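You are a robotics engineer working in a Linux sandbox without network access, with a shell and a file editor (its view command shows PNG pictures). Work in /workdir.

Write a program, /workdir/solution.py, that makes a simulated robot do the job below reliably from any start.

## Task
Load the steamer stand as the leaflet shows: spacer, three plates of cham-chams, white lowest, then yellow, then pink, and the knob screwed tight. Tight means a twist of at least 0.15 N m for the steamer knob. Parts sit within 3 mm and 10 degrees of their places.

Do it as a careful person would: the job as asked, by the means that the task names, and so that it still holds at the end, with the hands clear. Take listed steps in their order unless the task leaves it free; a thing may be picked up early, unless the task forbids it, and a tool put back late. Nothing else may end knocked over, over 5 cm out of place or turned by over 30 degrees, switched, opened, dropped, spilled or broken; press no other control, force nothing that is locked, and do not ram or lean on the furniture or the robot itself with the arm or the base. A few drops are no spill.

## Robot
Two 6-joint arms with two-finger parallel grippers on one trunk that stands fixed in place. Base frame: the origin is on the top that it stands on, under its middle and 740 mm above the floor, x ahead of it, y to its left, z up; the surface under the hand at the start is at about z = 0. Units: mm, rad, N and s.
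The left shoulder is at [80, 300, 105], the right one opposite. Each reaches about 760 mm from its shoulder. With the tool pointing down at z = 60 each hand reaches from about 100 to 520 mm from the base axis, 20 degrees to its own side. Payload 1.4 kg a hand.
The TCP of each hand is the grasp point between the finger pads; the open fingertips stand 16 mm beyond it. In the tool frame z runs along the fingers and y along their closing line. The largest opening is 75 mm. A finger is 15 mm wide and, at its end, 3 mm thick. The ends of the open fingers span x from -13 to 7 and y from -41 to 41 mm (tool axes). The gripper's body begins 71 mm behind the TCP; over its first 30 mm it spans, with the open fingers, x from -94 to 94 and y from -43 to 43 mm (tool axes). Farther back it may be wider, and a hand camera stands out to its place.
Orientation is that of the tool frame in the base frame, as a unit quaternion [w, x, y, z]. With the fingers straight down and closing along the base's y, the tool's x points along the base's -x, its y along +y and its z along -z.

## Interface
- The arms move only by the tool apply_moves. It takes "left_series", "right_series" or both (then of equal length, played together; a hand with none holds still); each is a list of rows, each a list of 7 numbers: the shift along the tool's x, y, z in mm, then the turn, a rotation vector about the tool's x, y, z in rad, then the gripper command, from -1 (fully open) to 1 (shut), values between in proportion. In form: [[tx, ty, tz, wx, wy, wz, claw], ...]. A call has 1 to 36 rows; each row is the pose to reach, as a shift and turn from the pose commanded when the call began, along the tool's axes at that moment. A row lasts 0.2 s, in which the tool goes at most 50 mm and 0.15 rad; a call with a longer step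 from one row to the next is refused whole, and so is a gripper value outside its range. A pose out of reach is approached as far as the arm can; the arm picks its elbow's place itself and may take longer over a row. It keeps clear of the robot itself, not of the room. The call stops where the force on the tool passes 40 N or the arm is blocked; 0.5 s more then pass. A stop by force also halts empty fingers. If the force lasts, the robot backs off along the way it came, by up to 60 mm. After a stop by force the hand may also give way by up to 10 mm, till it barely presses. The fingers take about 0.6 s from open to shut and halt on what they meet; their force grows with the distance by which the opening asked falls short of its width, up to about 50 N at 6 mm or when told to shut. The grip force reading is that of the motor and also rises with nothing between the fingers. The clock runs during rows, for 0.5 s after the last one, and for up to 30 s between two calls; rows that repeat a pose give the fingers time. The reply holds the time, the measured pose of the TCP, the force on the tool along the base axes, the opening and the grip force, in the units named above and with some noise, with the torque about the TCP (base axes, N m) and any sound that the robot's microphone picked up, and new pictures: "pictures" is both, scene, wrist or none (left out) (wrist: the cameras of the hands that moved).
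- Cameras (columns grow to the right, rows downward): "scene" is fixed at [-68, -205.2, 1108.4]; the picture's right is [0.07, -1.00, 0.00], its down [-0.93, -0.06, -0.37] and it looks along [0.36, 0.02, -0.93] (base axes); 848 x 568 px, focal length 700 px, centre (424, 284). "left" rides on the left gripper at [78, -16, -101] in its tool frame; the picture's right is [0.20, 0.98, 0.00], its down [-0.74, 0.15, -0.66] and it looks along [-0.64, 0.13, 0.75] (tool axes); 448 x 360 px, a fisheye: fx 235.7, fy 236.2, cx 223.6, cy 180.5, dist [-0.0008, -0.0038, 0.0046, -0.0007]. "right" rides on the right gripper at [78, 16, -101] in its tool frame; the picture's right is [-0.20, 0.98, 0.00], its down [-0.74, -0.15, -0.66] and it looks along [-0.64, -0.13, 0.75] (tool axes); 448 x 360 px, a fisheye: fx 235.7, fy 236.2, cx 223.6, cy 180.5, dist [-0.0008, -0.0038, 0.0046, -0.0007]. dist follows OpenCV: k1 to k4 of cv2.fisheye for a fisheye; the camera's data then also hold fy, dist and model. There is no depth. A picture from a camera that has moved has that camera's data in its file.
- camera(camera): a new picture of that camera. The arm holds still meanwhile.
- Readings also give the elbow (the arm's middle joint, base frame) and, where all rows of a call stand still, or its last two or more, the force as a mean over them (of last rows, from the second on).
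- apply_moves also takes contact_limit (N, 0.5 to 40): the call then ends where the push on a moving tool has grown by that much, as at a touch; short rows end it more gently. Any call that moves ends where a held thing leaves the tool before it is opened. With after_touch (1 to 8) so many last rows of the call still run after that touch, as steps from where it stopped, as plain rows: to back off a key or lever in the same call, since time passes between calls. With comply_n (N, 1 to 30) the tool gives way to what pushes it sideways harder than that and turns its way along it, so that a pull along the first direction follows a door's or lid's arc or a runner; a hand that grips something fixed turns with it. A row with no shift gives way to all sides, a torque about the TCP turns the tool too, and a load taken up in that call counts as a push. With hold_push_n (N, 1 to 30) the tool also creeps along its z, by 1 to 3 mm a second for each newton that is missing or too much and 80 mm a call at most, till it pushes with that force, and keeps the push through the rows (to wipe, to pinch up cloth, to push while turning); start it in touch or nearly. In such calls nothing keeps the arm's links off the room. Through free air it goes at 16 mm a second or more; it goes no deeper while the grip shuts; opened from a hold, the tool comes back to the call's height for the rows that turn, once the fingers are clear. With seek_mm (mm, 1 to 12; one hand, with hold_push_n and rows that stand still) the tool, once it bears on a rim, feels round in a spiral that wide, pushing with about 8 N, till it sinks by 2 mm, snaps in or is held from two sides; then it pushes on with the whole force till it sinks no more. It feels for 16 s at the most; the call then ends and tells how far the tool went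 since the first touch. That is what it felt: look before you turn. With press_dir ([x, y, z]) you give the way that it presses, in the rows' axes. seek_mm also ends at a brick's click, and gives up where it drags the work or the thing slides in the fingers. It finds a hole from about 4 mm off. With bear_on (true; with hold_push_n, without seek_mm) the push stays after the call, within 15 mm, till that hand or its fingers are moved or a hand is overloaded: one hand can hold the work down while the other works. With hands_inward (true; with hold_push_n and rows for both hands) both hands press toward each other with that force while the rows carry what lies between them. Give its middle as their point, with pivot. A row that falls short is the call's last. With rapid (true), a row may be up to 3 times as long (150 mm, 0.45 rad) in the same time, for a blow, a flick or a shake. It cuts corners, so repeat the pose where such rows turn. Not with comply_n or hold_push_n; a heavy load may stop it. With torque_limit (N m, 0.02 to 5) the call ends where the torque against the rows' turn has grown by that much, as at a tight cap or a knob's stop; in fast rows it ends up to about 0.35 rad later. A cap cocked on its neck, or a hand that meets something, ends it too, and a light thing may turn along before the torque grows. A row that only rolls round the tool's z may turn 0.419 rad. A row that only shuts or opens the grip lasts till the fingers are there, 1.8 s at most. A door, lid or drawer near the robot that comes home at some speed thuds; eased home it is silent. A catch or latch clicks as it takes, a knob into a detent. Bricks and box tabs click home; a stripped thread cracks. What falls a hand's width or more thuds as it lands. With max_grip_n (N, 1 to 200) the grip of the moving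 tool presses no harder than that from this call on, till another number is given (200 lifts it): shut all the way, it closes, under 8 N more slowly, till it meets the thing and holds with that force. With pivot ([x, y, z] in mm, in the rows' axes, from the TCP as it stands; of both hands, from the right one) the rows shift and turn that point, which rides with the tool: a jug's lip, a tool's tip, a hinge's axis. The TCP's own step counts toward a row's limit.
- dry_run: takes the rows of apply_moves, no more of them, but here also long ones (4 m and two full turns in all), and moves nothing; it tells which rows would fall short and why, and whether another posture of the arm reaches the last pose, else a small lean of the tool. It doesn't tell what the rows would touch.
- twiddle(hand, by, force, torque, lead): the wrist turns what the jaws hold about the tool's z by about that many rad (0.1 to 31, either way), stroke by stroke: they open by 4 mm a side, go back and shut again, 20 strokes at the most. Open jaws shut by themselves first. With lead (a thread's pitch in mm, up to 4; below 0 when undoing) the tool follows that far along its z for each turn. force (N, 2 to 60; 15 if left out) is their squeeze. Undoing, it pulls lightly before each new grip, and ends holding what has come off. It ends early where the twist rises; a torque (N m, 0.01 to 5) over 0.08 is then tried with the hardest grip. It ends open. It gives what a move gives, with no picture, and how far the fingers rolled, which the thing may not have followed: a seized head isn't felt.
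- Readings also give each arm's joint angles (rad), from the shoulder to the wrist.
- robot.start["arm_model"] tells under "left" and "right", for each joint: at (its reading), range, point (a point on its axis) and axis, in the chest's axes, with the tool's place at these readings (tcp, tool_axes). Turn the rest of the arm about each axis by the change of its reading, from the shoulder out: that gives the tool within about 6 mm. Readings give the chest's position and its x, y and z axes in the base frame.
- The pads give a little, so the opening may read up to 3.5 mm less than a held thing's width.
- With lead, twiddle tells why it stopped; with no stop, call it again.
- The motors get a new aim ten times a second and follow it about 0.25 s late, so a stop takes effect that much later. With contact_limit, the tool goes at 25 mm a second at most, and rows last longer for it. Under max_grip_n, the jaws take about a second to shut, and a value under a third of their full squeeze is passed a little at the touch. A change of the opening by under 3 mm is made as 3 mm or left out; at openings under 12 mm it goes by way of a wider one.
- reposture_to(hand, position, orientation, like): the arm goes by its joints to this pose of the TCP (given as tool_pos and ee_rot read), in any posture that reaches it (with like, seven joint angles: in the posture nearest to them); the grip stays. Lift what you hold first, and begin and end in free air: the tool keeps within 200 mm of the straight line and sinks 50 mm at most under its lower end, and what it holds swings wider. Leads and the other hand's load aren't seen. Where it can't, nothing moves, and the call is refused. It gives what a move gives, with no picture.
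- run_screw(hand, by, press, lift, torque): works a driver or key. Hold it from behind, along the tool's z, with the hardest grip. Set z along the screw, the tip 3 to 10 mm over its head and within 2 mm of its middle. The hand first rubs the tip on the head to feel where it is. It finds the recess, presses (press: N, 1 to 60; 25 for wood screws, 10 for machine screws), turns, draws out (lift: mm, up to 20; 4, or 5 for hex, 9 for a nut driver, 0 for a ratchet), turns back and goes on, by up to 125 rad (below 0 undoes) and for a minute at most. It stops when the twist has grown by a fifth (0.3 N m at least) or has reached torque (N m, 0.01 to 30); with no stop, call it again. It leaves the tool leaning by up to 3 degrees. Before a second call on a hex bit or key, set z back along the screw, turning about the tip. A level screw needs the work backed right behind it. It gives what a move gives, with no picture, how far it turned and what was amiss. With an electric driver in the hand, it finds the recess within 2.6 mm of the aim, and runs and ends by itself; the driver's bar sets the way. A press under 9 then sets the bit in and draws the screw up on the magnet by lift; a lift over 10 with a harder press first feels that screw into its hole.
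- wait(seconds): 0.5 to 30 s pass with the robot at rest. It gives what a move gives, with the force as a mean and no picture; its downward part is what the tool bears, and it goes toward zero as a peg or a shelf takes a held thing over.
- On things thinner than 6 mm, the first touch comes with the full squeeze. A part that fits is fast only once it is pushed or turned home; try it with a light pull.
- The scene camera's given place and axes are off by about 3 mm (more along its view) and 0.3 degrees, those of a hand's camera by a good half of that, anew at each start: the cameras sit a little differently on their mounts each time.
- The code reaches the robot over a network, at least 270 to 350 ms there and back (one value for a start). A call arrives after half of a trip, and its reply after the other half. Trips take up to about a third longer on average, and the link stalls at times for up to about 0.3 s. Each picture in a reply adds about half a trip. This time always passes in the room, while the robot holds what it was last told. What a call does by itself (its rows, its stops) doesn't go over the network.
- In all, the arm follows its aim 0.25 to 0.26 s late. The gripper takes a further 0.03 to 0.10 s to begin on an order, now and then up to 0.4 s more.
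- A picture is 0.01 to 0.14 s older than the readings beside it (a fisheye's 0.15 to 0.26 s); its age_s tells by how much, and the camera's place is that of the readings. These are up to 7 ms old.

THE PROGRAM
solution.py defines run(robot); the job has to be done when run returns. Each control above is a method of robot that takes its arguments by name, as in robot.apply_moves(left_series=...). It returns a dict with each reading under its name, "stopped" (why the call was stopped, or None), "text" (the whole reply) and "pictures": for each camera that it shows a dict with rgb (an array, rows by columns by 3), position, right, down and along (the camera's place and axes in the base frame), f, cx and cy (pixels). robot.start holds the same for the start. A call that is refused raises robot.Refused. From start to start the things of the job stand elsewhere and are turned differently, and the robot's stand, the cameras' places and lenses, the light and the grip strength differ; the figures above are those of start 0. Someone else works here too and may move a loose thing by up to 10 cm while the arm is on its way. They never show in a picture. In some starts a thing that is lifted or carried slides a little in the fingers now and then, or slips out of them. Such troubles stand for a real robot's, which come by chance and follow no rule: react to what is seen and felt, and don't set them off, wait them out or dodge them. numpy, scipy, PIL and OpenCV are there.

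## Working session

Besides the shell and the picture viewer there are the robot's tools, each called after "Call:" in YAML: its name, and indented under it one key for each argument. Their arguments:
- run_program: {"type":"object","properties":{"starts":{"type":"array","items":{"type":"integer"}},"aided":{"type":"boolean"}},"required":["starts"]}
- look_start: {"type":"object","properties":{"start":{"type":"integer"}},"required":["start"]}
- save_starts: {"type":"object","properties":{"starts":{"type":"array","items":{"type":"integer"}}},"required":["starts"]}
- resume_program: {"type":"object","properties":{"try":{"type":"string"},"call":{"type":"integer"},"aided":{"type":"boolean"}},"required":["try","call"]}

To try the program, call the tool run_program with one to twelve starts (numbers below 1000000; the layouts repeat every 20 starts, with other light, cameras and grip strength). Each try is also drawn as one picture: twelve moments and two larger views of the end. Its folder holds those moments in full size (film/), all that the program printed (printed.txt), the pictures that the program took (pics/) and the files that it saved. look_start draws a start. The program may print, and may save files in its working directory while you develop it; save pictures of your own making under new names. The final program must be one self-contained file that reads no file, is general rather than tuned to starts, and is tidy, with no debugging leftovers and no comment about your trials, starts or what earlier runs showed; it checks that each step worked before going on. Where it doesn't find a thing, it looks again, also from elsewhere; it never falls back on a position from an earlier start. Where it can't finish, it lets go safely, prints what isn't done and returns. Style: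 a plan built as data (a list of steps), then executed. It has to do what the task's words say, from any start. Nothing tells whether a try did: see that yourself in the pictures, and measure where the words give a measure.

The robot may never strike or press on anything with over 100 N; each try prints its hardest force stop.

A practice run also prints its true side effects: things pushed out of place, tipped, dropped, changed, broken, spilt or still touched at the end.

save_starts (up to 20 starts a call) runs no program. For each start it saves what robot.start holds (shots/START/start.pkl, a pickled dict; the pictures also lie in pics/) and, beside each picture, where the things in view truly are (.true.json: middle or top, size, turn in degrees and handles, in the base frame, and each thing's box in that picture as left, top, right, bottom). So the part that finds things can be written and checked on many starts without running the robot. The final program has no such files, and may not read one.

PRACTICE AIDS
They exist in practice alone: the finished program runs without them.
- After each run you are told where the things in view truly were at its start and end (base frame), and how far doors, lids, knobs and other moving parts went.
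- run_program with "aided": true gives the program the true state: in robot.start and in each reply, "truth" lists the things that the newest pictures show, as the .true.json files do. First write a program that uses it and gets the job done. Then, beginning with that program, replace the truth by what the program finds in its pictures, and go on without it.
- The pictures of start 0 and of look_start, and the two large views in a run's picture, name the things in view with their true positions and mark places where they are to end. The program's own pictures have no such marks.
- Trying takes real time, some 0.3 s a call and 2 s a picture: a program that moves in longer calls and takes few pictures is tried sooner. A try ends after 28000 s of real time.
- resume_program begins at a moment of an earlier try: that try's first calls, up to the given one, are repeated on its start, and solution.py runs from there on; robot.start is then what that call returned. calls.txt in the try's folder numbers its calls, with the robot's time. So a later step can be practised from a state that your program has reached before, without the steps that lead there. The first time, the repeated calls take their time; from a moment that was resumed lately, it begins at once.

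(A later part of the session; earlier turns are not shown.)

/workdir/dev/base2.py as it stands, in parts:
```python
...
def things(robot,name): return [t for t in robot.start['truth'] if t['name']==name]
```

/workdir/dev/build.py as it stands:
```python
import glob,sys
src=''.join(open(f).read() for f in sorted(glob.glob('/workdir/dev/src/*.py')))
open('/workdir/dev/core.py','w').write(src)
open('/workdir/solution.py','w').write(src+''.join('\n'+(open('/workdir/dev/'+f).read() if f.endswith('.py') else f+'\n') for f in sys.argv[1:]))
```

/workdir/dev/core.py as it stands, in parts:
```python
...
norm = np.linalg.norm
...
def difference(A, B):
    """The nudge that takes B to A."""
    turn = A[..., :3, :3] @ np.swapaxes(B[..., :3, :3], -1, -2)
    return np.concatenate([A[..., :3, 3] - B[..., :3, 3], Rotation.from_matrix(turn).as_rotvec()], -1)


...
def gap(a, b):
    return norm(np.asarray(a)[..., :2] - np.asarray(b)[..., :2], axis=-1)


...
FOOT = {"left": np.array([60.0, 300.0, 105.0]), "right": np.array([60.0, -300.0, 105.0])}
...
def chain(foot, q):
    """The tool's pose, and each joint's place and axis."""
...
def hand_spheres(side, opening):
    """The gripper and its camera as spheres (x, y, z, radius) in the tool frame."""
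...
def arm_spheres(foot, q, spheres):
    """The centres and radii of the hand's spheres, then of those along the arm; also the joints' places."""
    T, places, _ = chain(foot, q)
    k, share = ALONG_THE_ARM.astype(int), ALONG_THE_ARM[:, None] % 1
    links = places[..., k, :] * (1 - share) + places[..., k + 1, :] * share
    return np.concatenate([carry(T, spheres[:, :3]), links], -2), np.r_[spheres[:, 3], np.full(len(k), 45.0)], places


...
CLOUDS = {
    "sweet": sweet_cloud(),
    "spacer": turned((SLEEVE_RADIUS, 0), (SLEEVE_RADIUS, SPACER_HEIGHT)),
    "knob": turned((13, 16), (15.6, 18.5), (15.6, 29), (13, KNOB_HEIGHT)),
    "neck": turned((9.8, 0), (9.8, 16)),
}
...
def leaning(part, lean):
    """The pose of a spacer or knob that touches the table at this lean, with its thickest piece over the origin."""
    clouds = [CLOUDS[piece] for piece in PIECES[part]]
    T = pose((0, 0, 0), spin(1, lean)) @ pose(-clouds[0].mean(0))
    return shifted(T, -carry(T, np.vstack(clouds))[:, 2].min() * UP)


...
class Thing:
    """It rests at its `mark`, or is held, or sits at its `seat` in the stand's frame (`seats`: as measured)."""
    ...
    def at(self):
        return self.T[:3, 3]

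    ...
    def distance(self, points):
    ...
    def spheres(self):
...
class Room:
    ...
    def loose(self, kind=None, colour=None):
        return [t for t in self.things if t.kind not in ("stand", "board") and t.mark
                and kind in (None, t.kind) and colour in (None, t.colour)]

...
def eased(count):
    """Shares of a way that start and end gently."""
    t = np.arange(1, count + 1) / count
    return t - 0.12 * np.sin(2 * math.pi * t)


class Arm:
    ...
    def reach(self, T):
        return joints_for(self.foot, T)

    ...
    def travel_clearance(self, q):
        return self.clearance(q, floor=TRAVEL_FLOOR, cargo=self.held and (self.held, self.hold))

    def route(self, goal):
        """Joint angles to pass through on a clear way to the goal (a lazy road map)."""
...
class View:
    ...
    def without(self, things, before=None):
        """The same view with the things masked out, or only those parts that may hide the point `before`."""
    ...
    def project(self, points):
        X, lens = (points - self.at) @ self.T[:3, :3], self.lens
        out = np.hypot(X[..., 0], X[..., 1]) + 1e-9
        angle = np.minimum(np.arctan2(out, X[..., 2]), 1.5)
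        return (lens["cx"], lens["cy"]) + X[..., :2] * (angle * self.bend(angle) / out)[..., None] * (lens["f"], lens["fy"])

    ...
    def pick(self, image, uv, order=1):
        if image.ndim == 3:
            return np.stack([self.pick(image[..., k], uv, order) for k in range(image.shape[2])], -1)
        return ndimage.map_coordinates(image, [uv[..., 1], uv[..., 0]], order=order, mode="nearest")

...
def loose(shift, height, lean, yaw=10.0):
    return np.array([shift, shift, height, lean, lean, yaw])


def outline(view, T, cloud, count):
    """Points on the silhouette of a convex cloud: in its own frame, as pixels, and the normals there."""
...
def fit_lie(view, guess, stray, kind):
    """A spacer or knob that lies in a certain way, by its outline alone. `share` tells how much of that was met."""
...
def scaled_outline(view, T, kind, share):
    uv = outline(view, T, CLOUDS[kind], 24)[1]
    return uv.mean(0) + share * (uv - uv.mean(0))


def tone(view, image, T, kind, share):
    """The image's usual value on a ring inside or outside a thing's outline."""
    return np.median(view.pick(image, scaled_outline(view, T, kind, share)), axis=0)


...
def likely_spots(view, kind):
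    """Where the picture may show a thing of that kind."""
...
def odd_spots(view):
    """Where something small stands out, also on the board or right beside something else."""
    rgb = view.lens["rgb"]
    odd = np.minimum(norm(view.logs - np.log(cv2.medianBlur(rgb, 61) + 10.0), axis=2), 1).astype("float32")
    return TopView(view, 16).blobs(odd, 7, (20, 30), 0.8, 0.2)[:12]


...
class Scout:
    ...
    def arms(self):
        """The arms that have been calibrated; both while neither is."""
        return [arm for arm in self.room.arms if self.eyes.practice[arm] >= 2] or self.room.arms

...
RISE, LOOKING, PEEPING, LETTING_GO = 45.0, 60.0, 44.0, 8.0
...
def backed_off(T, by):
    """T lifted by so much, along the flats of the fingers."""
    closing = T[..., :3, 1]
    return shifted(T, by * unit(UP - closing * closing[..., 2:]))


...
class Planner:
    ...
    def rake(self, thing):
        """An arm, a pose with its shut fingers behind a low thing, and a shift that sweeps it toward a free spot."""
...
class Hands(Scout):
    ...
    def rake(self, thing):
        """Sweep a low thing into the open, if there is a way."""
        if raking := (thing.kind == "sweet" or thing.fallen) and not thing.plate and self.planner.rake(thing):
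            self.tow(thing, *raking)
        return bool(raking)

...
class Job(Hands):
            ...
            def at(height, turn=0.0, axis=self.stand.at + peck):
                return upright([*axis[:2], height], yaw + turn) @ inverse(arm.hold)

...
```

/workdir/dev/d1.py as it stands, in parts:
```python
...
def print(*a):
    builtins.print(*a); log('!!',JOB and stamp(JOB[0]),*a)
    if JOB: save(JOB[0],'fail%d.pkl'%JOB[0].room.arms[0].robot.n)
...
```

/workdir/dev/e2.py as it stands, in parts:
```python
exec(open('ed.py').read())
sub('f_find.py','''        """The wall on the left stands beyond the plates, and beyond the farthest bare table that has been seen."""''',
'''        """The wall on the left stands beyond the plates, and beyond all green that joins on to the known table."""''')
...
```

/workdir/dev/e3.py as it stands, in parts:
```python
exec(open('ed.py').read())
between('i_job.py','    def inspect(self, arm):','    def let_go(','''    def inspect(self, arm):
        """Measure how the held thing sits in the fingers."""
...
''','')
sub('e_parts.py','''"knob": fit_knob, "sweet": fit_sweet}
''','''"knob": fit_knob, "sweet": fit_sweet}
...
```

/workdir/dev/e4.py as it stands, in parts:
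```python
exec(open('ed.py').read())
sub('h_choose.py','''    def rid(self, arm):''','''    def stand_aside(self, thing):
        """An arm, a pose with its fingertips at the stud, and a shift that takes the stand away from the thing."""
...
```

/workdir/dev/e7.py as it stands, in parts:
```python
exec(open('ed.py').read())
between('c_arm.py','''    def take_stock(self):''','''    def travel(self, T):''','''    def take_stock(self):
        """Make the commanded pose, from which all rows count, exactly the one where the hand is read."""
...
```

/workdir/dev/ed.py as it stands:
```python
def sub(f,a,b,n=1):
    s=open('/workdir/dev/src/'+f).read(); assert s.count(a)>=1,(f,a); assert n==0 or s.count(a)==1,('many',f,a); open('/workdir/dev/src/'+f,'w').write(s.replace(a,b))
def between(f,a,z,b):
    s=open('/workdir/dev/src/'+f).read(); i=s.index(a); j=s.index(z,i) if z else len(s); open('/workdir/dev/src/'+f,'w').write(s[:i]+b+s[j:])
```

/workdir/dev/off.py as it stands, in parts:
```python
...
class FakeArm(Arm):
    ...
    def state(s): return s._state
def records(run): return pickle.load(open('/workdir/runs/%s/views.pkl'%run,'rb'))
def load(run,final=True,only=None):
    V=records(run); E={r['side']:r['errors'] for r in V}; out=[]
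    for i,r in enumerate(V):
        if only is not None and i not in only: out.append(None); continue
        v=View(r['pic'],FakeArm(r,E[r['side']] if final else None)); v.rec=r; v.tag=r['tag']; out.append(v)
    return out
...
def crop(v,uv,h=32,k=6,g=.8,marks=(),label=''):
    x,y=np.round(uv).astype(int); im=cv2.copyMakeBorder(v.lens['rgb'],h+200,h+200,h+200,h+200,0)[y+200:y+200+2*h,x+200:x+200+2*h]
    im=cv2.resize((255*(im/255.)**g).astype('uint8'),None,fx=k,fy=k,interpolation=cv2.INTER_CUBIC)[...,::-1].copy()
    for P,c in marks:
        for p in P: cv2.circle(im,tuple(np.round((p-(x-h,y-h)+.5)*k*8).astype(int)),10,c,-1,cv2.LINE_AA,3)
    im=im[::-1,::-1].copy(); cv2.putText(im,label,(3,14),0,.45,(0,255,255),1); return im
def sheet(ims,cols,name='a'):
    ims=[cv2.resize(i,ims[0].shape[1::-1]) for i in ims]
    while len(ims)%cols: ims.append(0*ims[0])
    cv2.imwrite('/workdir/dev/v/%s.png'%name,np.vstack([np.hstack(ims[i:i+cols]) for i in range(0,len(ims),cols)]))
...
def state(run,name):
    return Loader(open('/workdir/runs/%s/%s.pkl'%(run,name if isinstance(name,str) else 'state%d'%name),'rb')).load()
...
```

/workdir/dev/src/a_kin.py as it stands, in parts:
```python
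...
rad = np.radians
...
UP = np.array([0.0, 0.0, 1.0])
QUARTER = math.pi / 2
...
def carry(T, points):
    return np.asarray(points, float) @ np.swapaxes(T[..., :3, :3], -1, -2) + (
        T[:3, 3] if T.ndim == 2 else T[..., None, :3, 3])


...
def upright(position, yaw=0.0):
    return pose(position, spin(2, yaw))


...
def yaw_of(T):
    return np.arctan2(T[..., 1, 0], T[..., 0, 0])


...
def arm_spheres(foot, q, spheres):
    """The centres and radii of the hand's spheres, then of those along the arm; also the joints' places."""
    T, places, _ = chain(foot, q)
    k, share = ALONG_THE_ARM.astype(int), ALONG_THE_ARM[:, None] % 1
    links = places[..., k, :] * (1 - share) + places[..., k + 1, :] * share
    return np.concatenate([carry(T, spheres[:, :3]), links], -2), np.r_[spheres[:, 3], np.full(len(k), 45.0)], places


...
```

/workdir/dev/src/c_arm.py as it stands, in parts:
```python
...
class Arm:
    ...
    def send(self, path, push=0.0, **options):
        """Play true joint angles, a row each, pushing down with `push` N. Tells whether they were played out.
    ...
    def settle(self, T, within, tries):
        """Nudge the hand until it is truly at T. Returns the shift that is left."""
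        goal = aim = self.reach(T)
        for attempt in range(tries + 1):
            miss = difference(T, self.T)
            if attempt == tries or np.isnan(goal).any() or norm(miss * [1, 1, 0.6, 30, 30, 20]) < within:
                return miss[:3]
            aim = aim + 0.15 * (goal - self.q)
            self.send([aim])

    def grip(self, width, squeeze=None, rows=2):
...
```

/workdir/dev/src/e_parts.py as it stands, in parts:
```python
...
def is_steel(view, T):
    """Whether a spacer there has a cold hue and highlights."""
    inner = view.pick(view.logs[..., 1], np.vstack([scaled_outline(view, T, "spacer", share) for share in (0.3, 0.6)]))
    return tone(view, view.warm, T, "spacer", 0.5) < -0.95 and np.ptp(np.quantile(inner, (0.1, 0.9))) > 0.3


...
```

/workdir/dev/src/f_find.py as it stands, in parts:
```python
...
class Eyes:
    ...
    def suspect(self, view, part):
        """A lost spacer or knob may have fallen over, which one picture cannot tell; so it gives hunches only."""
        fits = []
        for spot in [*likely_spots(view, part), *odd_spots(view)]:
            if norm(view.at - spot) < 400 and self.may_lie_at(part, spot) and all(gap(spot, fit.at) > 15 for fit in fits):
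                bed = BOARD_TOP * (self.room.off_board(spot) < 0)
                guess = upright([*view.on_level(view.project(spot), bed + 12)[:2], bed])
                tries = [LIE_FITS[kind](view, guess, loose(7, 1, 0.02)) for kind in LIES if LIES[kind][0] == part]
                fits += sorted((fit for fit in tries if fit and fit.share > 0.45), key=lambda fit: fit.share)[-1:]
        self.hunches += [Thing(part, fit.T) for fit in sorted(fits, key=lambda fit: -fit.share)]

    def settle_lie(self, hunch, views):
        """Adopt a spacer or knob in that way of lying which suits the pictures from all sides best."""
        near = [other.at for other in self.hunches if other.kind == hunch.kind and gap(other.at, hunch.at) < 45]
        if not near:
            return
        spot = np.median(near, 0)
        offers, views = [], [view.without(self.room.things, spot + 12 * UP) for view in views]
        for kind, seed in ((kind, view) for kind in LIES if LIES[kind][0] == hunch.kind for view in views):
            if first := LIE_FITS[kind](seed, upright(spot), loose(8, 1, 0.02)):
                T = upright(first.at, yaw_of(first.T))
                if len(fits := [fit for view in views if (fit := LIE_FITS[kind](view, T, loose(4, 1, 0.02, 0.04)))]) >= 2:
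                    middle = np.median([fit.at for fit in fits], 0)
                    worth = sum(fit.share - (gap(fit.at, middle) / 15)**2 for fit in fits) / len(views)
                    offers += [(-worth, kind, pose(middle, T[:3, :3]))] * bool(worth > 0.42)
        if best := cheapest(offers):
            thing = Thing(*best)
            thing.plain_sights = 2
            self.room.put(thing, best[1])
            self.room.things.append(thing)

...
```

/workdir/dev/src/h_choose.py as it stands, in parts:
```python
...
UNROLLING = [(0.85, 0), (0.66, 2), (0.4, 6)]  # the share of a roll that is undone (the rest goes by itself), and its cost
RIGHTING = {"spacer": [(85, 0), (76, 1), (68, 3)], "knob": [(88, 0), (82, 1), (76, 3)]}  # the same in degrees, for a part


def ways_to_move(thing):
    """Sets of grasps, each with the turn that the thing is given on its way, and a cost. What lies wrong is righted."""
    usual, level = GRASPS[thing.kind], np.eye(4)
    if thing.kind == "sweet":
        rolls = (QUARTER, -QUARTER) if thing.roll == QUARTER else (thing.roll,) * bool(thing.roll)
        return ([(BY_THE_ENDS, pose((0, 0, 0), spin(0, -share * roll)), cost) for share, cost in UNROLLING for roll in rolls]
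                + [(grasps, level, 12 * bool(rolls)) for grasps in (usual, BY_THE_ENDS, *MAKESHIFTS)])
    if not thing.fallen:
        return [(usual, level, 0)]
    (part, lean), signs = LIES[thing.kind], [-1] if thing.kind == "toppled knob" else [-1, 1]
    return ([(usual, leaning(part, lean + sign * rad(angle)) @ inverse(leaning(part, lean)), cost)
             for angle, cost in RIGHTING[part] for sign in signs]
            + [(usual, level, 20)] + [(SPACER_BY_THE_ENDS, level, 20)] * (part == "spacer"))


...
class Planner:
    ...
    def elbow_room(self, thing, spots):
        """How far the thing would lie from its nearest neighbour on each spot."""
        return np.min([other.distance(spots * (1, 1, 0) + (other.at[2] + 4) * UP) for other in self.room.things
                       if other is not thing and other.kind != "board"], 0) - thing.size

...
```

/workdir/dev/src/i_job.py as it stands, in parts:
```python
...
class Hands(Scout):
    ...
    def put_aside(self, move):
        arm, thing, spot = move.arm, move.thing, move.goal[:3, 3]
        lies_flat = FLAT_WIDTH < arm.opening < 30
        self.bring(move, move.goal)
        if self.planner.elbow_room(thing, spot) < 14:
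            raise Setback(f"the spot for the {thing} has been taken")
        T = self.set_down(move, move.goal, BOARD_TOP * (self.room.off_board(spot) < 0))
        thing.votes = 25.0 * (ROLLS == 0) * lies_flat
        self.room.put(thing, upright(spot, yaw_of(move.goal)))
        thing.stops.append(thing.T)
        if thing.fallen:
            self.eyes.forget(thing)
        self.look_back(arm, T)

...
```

View /workdir/runs/056_start39/film.png

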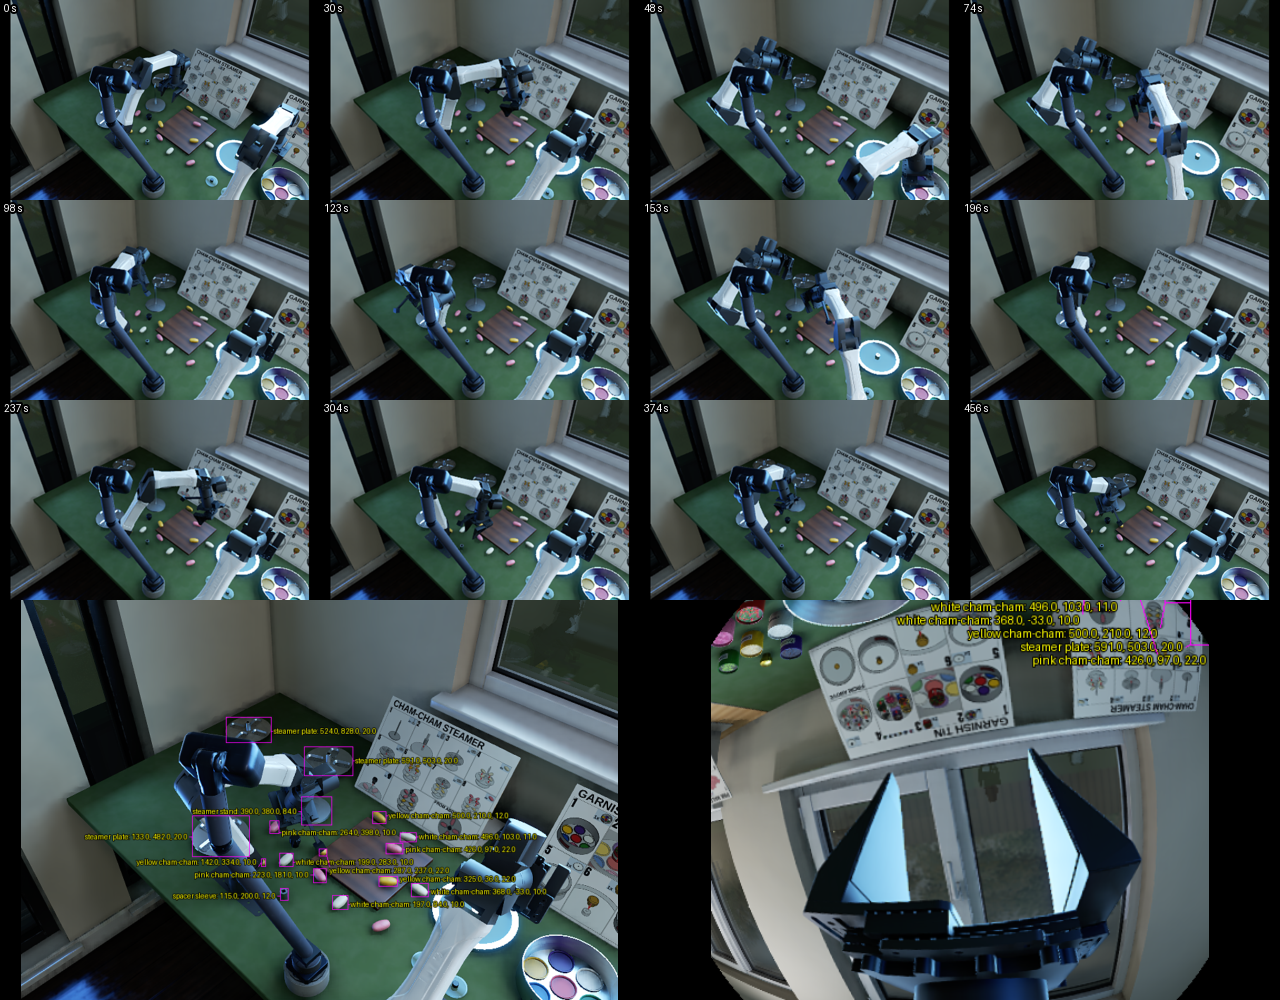

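```bash
cd /workdir/dev; cat > t131.py <<'E'
exec(open('off.py').read())
job=state('056_start39',1); a=job.room.arms[0]; t=min(job.room.loose('sweet'),key=lambda t:gap(t.at,FOOT['left'])); arm,T,d=job.planner.rake(t)
a.width=0; a.opening=0.3
way=a.route(a.reach(backed_off(T,RISE))); print(np.degrees(way).round()); path=[]
for p,b in zip(way,way[1:]):
    tools=chain(a.foot,p+np.linspace(0,1,9)[:,None]*(b-p))[0]; steps=norm(difference(tools[1:],tools[:-1]).reshape(-1,2,3),axis=2)/(27,0.082); path+=list(p+eased(2+int(8*steps.max()))[:,None]*(b-p))
st=job.stand
for k,q in enumerate(path):
    P,r,pl=arm_spheres(a.foot,q[None],hand_spheres('left',1)); D=st.distance(P[0])-r
    print(k+1,np.degrees(q).round(),chain(a.foot,q)[0][:3,3].round(),a.travel_clearance(q).round(),'stand %.0f sphere %d/%d'%(D.min(),D.argmin(),len(D)),pl[0,4].round())
E
python3 t131.py; grep -h "leant" ../runs/*/log.txt ../runs/*/printed.txt | cut -c1-200 | sort | uniq -c | head -20; grep -l leant ../runs/*/log.txt
```

```text
[[-39.  25. -22.  73. -15.  44.]
 [-17.  13.   6.  82. -11.  47.]
 [ 36.   2.  37.  80.  -2.  55.]]
1 [-39.  25. -21.  73. -15.  44.] [381.  38. 147.] [48.] stand 207 sphere 100/109 [381.  52. 319.]
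2 [-37.  24. -19.  74. -14.  44.] [381.  51. 144.] [47.] stand 197 sphere 100/109 [383.  62. 316.]
3 [-35.  23. -17.  75. -14.  44.] [379.  72. 139.] [46.] stand 180 sphere 100/109 [386.  78. 310.]
4 [-32.  21. -13.  76. -13.  45.] [375. 103. 131.] [44.] stand 158 sphere 100/109 [389. 102. 303.]
5 [-28.  19.  -8.  78. -13.  45.] [365. 138. 123.] [42.] stand 134 sphere 100/109 [390. 130. 293.]
6 [-24.  17.  -3.  79. -12.  46.] [352. 170. 116.] [39.] stand 117 sphere 100/109 [388. 158. 284.]
7 [-21.  15.   1.  80. -12.  46.] [339. 196. 111.] [37.] stand 107 sphere 100/109 [384. 180. 277.]
8 [-19.  14.   4.  81. -11.  46.] [328. 213. 108.] [35.] stand 104 sphere 100/109 [380. 196. 271.]
9 [-17.  13.   6.  82. -11.  47.] [321. 222. 106.] [34.] stand 104 sphere 100/109 [377. 204. 268.]
10 [-17.  13.   6.  82. -11.  47.] [318. 226. 106.] [34.] stand 104 sphere 100/109 [376. 208. 267.]
11 [-15.  13.   7.  82. -11.  47.] [316. 233. 104.] [33.] stand 103 sphere 100/109 [376. 215. 265.]
12 [-13.  12.   8.  82. -10.  47.] [314. 244. 102.] [33.] stand 97 sphere 91/109 [375. 227. 262.]
13 [-10.  11.  10.  82. -10.  48.] [309. 262.  99.] [33.] stand 79 sphere 91/109 [374. 247. 258.]
14 [-5. 10. 13. 82. -9. 48.] [299. 288.  94.] [32.] stand 58 sphere 91/109 [369. 275. 251.]
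15 [ 2.  9. 17. 81. -8. 49.] [282. 317.  88.] [30.] stand 46 sphere 88/109 [358. 309. 242.]
16 [10.  7. 22. 81. -7. 51.] [258. 345.  81.] [28.] stand 36 sphere 93/109 [342. 345. 232.]
17 [17.  6. 26. 81. -5. 52.] [231. 367.  74.] [22.] stand 35 sphere 82/109 [320. 375. 221.]
18 [24.  4. 30. 80. -4. 53.] [204. 381.  69.] [17.] stand 56 sphere 82/109 [298. 398. 213.]
19 [29.  3. 33. 80. -3. 54.] [183. 388.  65.] [13.] stand 77 sphere 108/109 [279. 413. 206.]
20 [33.  2. 35. 80. -3. 54.] [168. 391.  63.] [10.] stand 87 sphere 82/109 [266. 422. 201.]
21 [35.  2. 36. 80. -2. 54.] [160. 392.  61.] [9.] stand 91 sphere 82/109 [258. 426. 198.]
22 [36.  2. 37. 80. -2. 55.] [155. 392.  60.] [8.] stand 93 sphere 82/109 [253. 429. 197.]
      1    [100] the left forearm leant on something, up to 30 N stops so far: 2 stopped in row 6 (left hand): the arm was blocked (forearm on something outside); the commanded pose is now the measured one
      1    [102] the left forearm leant on something, up to 41 N hardest press of base, trunk or arm so far: 36 N stops so far: 3 stopped in row 7 (left hand): the arm was blocked (forearm on something outsid
      1    [128] the left forearm leant on something, up to 41 N hardest press of base, trunk or arm so far: 40 N stops so far: 4 stopped in row 23 (left hand): the arm was blocked (forearm on something outsi
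      1    [130] the left forearm leant on something, up to 48 N hardest press of base, trunk or arm so far: 46 N stops so far: 5 stopped in row 14 (left hand): the arm was blocked (forearm on something outsi
      1    [132] the left forearm leant on something, up to 37 N hardest press of base, trunk or arm so far: 46 N stops so far: 6 stopped in row 10 (left hand): the arm was blocked (forearm on something outsi
      1    [176] the left forearm leant on something, up to 26 N hardest press of base, trunk or arm so far: 46 N stops so far: 7 stopped in row 13 (left hand): the arm was blocked; the commanded pose is now 
      1    [178] the left forearm leant on something, up to 24 N hardest press of base, trunk or arm so far: 46 N stops so far: 8 stopped in row 9 (left hand): the arm was blocked (forearm on something outsid
      1    [180] the left forearm leant on something, up to 39 N hardest press of base, trunk or arm so far: 46 N stops so far: 9 stopped in row 7 (left hand): the arm was blocked; the commanded pose is now t
      1    [182] the left forearm leant on something, up to 13 N hardest press of base, trunk or arm so far: 46 N stops so far: 10 stopped in row 4 (left hand): the arm was blocked; the commanded pose is now 
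      1    [184] the left forearm leant on something, up to 15 N hardest press of base, trunk or arm so far: 46 N stops so far: 11 stopped in row 12 (left hand): the arm was blocked; the commanded pose is now
      1    [186] the left forearm leant on something, up to 40 N hardest press of base, trunk or arm so far: 46 N stops so far: 12 stopped in row 10 (left hand): the arm was blocked; the commanded pose is now
      1    [188] the left forearm leant on something, up to 11 N hardest press of base, trunk or arm so far: 46 N stops so far: 13 stopped in row 4 (left hand): the arm was blocked; the commanded pose is now 
      1    [225] the left forearm leant on something, up to 20 N hardest press of base, trunk or arm so far: 46 N stops so far: 14 stopped in row 7 (left hand): the arm was blocked (forearm on something outsi
      1    [227] the left forearm leant on something, up to 45 N hardest press of base, trunk or arm so far: 46 N stops so far: 15 stopped in row 8 (left hand): the arm was blocked (forearm on something outsi
      1    [229] the left forearm leant on something, up to 46 N hardest press of base, trunk or arm so far: 46 N stops so far: 16 stopped in row 9 (left hand): the arm was blocked (forearm on something outsi
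      1    [231] the left forearm leant on something, up to 46 N hardest press of base, trunk or arm so far: 46 N stops so far: 17 stopped in row 9 (left hand): the arm was blocked (forearm on something outsi
      1    [233] the left forearm leant on something, up to 37 N hardest press of base, trunk or arm so far: 46 N stops so far: 18 stopped in row 8 (left hand): the arm was blocked (forearm on something outsi
      1    [235] the left forearm leant on something, up to 42 N hardest press of base, trunk or arm so far: 46 N stops so far: 19 stopped in row 9 (left hand): the arm was blocked (forearm on something outsi
      1    [237] the left forearm leant on something, up to 41 N hardest press of base, trunk or arm so far: 46 N stops so far: 20 stopped in row 7 (left hand): the arm was blocked (forearm on something outsi
      1    [239] the left forearm leant on something, up to 43 N hardest press of base, trunk or arm so far: 46 N stops so far: 21 stopped in row 13 (left hand): the arm was blocked (forearm on something outs
../runs/041_start82/log.txt
../runs/056_start39/log.txt
```

```bash
cd /workdir/dev; python3 -c "
import cv2,numpy as np
ims=[cv2.imread('/workdir/runs/056_start39/film/%s.png'%n) for n in ('00_0s','01_30s','08_237s','09_304s')]
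print(ims[0].shape)
h,w=ims[0].shape[:2]
out=[cv2.resize((255*(i[int(.18*h):int(.68*h),int(.3*w):int(.78*w)]/255.)**.6).astype('uint8'),(600,420),interpolation=cv2.INTER_CUBIC) for i in ims]
cv2.imwrite('v/a.png',np.vstack([np.hstack(out[:2]),np.hstack(out[2:])]))
"
```

```text
(400, 640, 3)
```

View /workdir/dev/v/a.png

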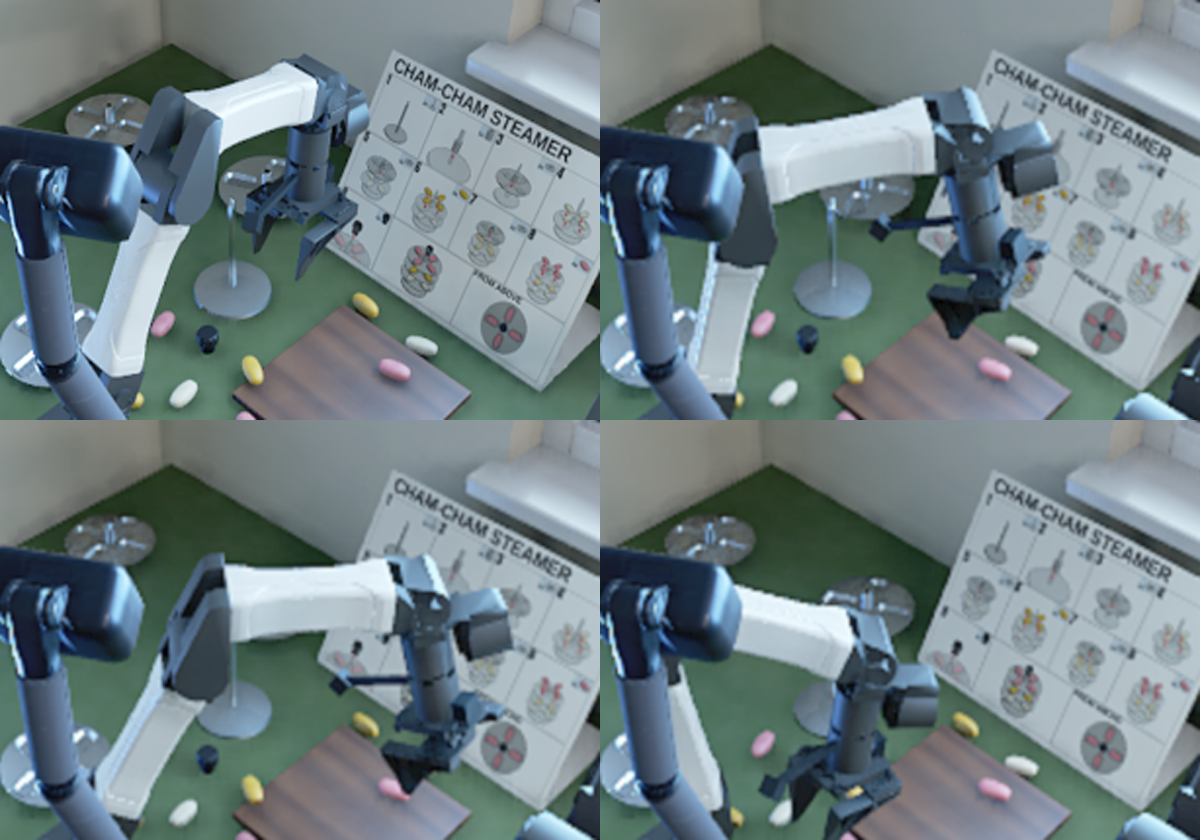

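```bash
cd /workdir/dev; cat > /tmp/e.py <<'E'
exec(open('ed.py').read())
sub('a_kin.py','''    """The centres and radii of the hand's spheres, then of those along the arm; also the joints' places."""
    T, places, _ = chain(foot, q)
''','''    """The centres and radii of the hand's spheres, then of the arm's and its wrist motor's; also the joints' places."""
    T, places, axes = chain(foot, q)
''')
sub('a_kin.py','''    return np.concatenate([carry(T, spheres[:, :3]), links], -2), np.r_[spheres[:, 3], np.full(len(k), 45.0)], places
''','''    motor = places[..., 4:5, :] + 70 * axes[..., 4:5, :]
    return np.concatenate([carry(T, spheres[:, :3]), links, motor], -2), np.r_[spheres[:, 3], [45] * len(k), 42], places
''')
E
python3 /tmp/e.py; python3 build.py; cat > t128.py <<'E'
exec(open('off.py').read())
ims=[]
for run,c,y,K in (('056_start59',(147,187,0),-27,[30,31,32]),('056_start28',(137,141,0),-14,[24,25,26,27,28,29]),('056_start31',(149,-85,0),49,[53,54,55,56])):
    V=load(run,only=K); c=np.array(c,float)
    for i in K:
        v=V[i]; T=upright(c,rad(y)); H=T@leaning('spacer',QUARTER)
        uv=v.project(c+9*UP); uv=np.clip(uv,-100,500)
        _s=is_steel; is_steel=lambda *a:True; f=fit_lie(v,upright(c),loose(7,1,.02),'toppled spacer'); is_steel=_s
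        inner=v.pick(v.logs[...,1],np.vstack([scaled_outline(v,H,'spacer',s) for s in(.3,.6)]))
        print(run,i,f and (round(f.share,2),f.at.round(),round(np.degrees(yaw_of(f.T)))),'warm %.2f spread %.2f'%(tone(v,v.warm,H,'spacer',.5),np.ptp(np.quantile(inner,(.1,.9)))),'spots',[round(gap(s,c)) for s in [*likely_spots(v,'spacer'),*odd_spots(v)] if gap(s,c)<25])
        ims.append(crop(v,uv,h=40,k=3,label='%s %d %d'%(run[-2:],i,norm(v.at-c)),marks=[(outline(v,H,CLOUDS['spacer'],24)[1],(0,0,255))]))
sheet(ims,5)
E
python3 t128.py
```

```text
056_start59 30 (np.float64(0.48), array([150., 188.,  -0.]), 154) warm -0.56 spread 0.56 spots [3]
056_start59 31 (np.float64(0.57), array([149., 187.,   0.]), 151) warm -1.11 spread 0.27 spots [4]
056_start59 32 (np.float64(0.51), array([151., 188.,  -0.]), 162) warm -0.79 spread 0.80 spots [3]
056_start28 24 (np.float64(0.51), array([140., 141.,  -0.]), 164) warm -0.97 spread 1.04 spots [1, 6, 4]
056_start28 25 (np.float64(0.51), array([136., 140.,   0.]), -14) warm -1.47 spread 0.68 spots [1, 9]
056_start28 26 (np.float64(0.69), array([138., 140.,   0.]), 166) warm -0.77 spread 0.49 spots [6, 1, 4, 4]
056_start28 27 (np.float64(0.57), array([138., 140.,   0.]), 157) warm -0.75 spread 0.33 spots [1, 4, 6, 4]
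056_start28 28 (np.float64(0.63), array([137., 140.,   0.]), -12) warm -1.10 spread 0.53 spots [4, 3, 9]
056_start28 29 (np.float64(0.55), array([139., 140.,   0.]), -10) warm -1.07 spread 1.27 spots [8, 5]
056_start31 53 (np.float64(0.55), array([149., -84.,   2.]), 47) warm -1.06 spread 2.02 spots [6, 8, 22]
056_start31 54 (np.float64(0.47), array([151., -83.,  -0.]), 43) warm -0.52 spread 1.76 spots [4, 2, 8, 6, 3]
056_start31 55 (np.float64(0.54), array([146., -85.,   0.]), 47) warm -1.47 spread 0.83 spots [6, 4, 2, 3, 2, 6]
056_start31 56 (np.float64(0.86), array([150., -87.,   0.]), 49) warm -1.39 spread 0.72 spots [13]
```

View /workdir/dev/v/a.png

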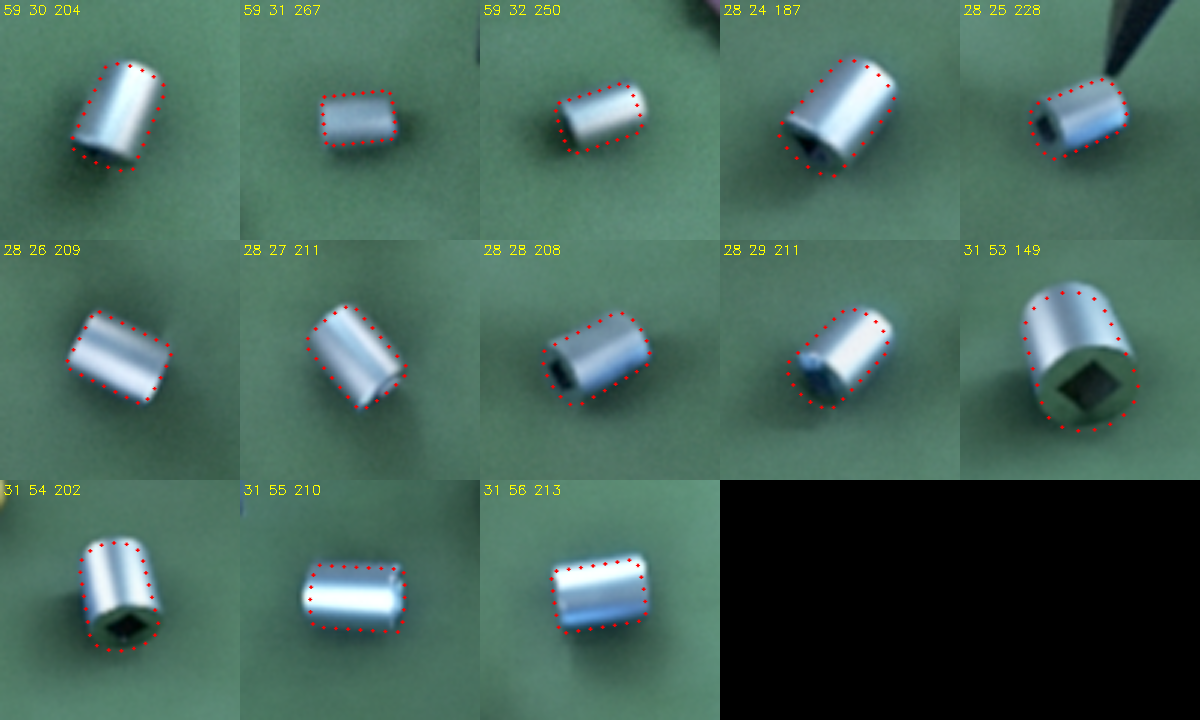

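```bash
cd /workdir/dev; cat > /tmp/e.py <<'E'
exec(open('ed.py').read())
sub('e_parts.py','''"spacer", 0.5) < -0.95 and np.ptp(np.quantile(inner, (0.1, 0.9))) > 0.3''','''"spacer", 0.5) < -0.3 and np.ptp(np.quantile(inner, (0.05, 0.95))) > 0.28''')
sub('e_parts.py','Whether a spacer there has a cold hue and highlights.','Whether a spacer there is not brown, and has highlights.')
sub('f_find.py','bool(worth > 0.42)','bool(worth > 0.39)')
sub('f_find.py','fit.share > 0.45','fit.share > 0.43')
sub('i_job.py','if self.planner.elbow_room(thing, spot) < 14:','if self.planner.elbow_room(thing, spot) < 14 and not thing.fallen:')
sub('h_choose.py','''RIGHTING = {"spacer": [(85, 0), (76, 1), (68, 3)], "knob": [(88, 0), (82, 1), (76, 3)]}  # the same in degrees, for a part
''','''RIGHTING = {"toppled spacer": (85, 76, 68), "toppled knob": (70, 65, 60), "upturned knob": (92, 84, 76)}  # degrees, best first
''')
sub('h_choose.py','for angle, cost in RIGHTING[part] for sign','for angle, cost in zip(RIGHTING[thing.kind], (0, 1, 3)) for sign')
sub('c_arm.py','''        for attempt in range(tries + 1):
            miss = difference(T, self.T)
            if attempt == tries or np.isnan(goal).any() or norm(miss * [1, 1, 0.6, 30, 30, 20]) < within:
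                return miss[:3]
            aim = aim + 0.15 * (goal - self.q)
            self.send([aim])
''','''        for _ in range(tries):
            aim = aim + 0.15 * (goal - self.q)
            if np.isnan(goal).any() or norm(difference(T, self.T) * [1, 1, 0.6, 30, 30, 20]) < within or not self.send([aim]):
                break
        return difference(T, self.T)[:3]
''')
E
python3 /tmp/e.py; python3 build.py; cat > t130.py <<'E'
exec(open('off.py').read())
for run,c,K,kind in (('056_start59',(167,193,0),[30,31,32],'spacer'),('056_start28',(137,139,0),[27,28,29],'spacer'),('056_start31',(156,-78,0),[54,55,56],'spacer'),('055_start4',(222,-86,0),[49,50,51],'spacer'),*[('055_start5',c,[k-3,k-2,k-1],'spacer') for c,k in (((213,-457,0),31),((256,-184,0),34),((256,-298,0),37),((449,-280,0),40),((436,-387,0),43),((360,-392,0),46),((497,-454,0),55),((501,-499,0),58),((363,-304,0),61),((431,-72,0),64))]):
    R=records(run); V=load(run,only=K); job=state(run,1); room=job.room; eyes=job.eyes; eyes.hunches=[]
    room.things=[t for t in room.things if t.kind!=kind]
    for i in K: eyes.suspect(V[i].without(room.things),kind)
    n=len(room.things); eyes.settle_lie(Thing(kind,upright(c)),[V[i] for i in K]); t=room.things[-1]
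    print(run,[h.at[:2].round().tolist() for h in eyes.hunches],'->',len(room.things)>n and (t.kind,t.at.round(1),round(np.degrees(yaw_of(t.T)))))
E
time python3 t130.py
```

```text
056_start59 [[150.0, 188.0], [182.0, 288.0], [148.0, 187.0], [259.0, 230.0], [151.0, 188.0], [257.0, 19.0]] -> ('toppled spacer', array([150.6, 187.6,  -0.8]), 154)
056_start28 [[138.0, 140.0], [135.0, 139.0], [91.0, 214.0], [139.0, 140.0], [217.0, -60.0]] -> ('toppled spacer', array([137.4, 139.7,   0.3]), -14)
056_start31 [[152.0, -83.0], [146.0, -85.0], [220.0, 73.0], [220.0, 73.0], [221.0, 103.0], [150.0, -87.0], [44.0, -207.0]] -> ('toppled spacer', array([149.3, -85.4,   1.1]), 47)
055_start4 [[221.0, -85.0], [223.0, -89.0], [224.0, -91.0], [222.0, -89.0], [445.0, -274.0], [265.0, -258.0]] -> ('toppled spacer', array([222.4, -88.6,   0.8]), 103)
055_start5 [[220.0, -472.0]] -> False
055_start5 [[250.0, -280.0]] -> False
055_start5 [[551.0, -282.0], [415.0, -381.0], [367.0, -371.0], [223.0, -463.0], [255.0, -282.0], [362.0, -392.0], [255.0, -283.0], [190.0, -464.0]] -> False
055_start5 [[344.0, -403.0], [549.0, -281.0], [538.0, -101.0], [552.0, -281.0]] -> False
055_start5 [[601.0, -493.0], [461.0, -306.0], [372.0, -384.0], [560.0, -288.0]] -> False
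055_start5 [[499.0, -506.0], [498.0, -443.0], [502.0, -490.0]] -> False
055_start5 [[469.0, -303.0], [454.0, -395.0], [447.0, -389.0], [471.0, -406.0], [414.0, -380.0]] -> False
055_start5 [[450.0, -304.0], [378.0, -313.0], [385.0, -381.0], [443.0, -387.0], [563.0, -311.0]] -> False
055_start5 [[552.0, -218.0], [578.0, -312.0], [456.0, -300.0]] -> False
055_start5 [[341.0, -53.0], [465.0, -69.0], [534.0, 44.0], [497.0, -58.0]] -> False
real	1m5.823s
user	1m4.991s
sys	0m0.632s
```

```bash
cd /workdir/dev; python3 build.py dbg.py d1.py "ATTEMPTS=10"
```

```text
(no output)
```

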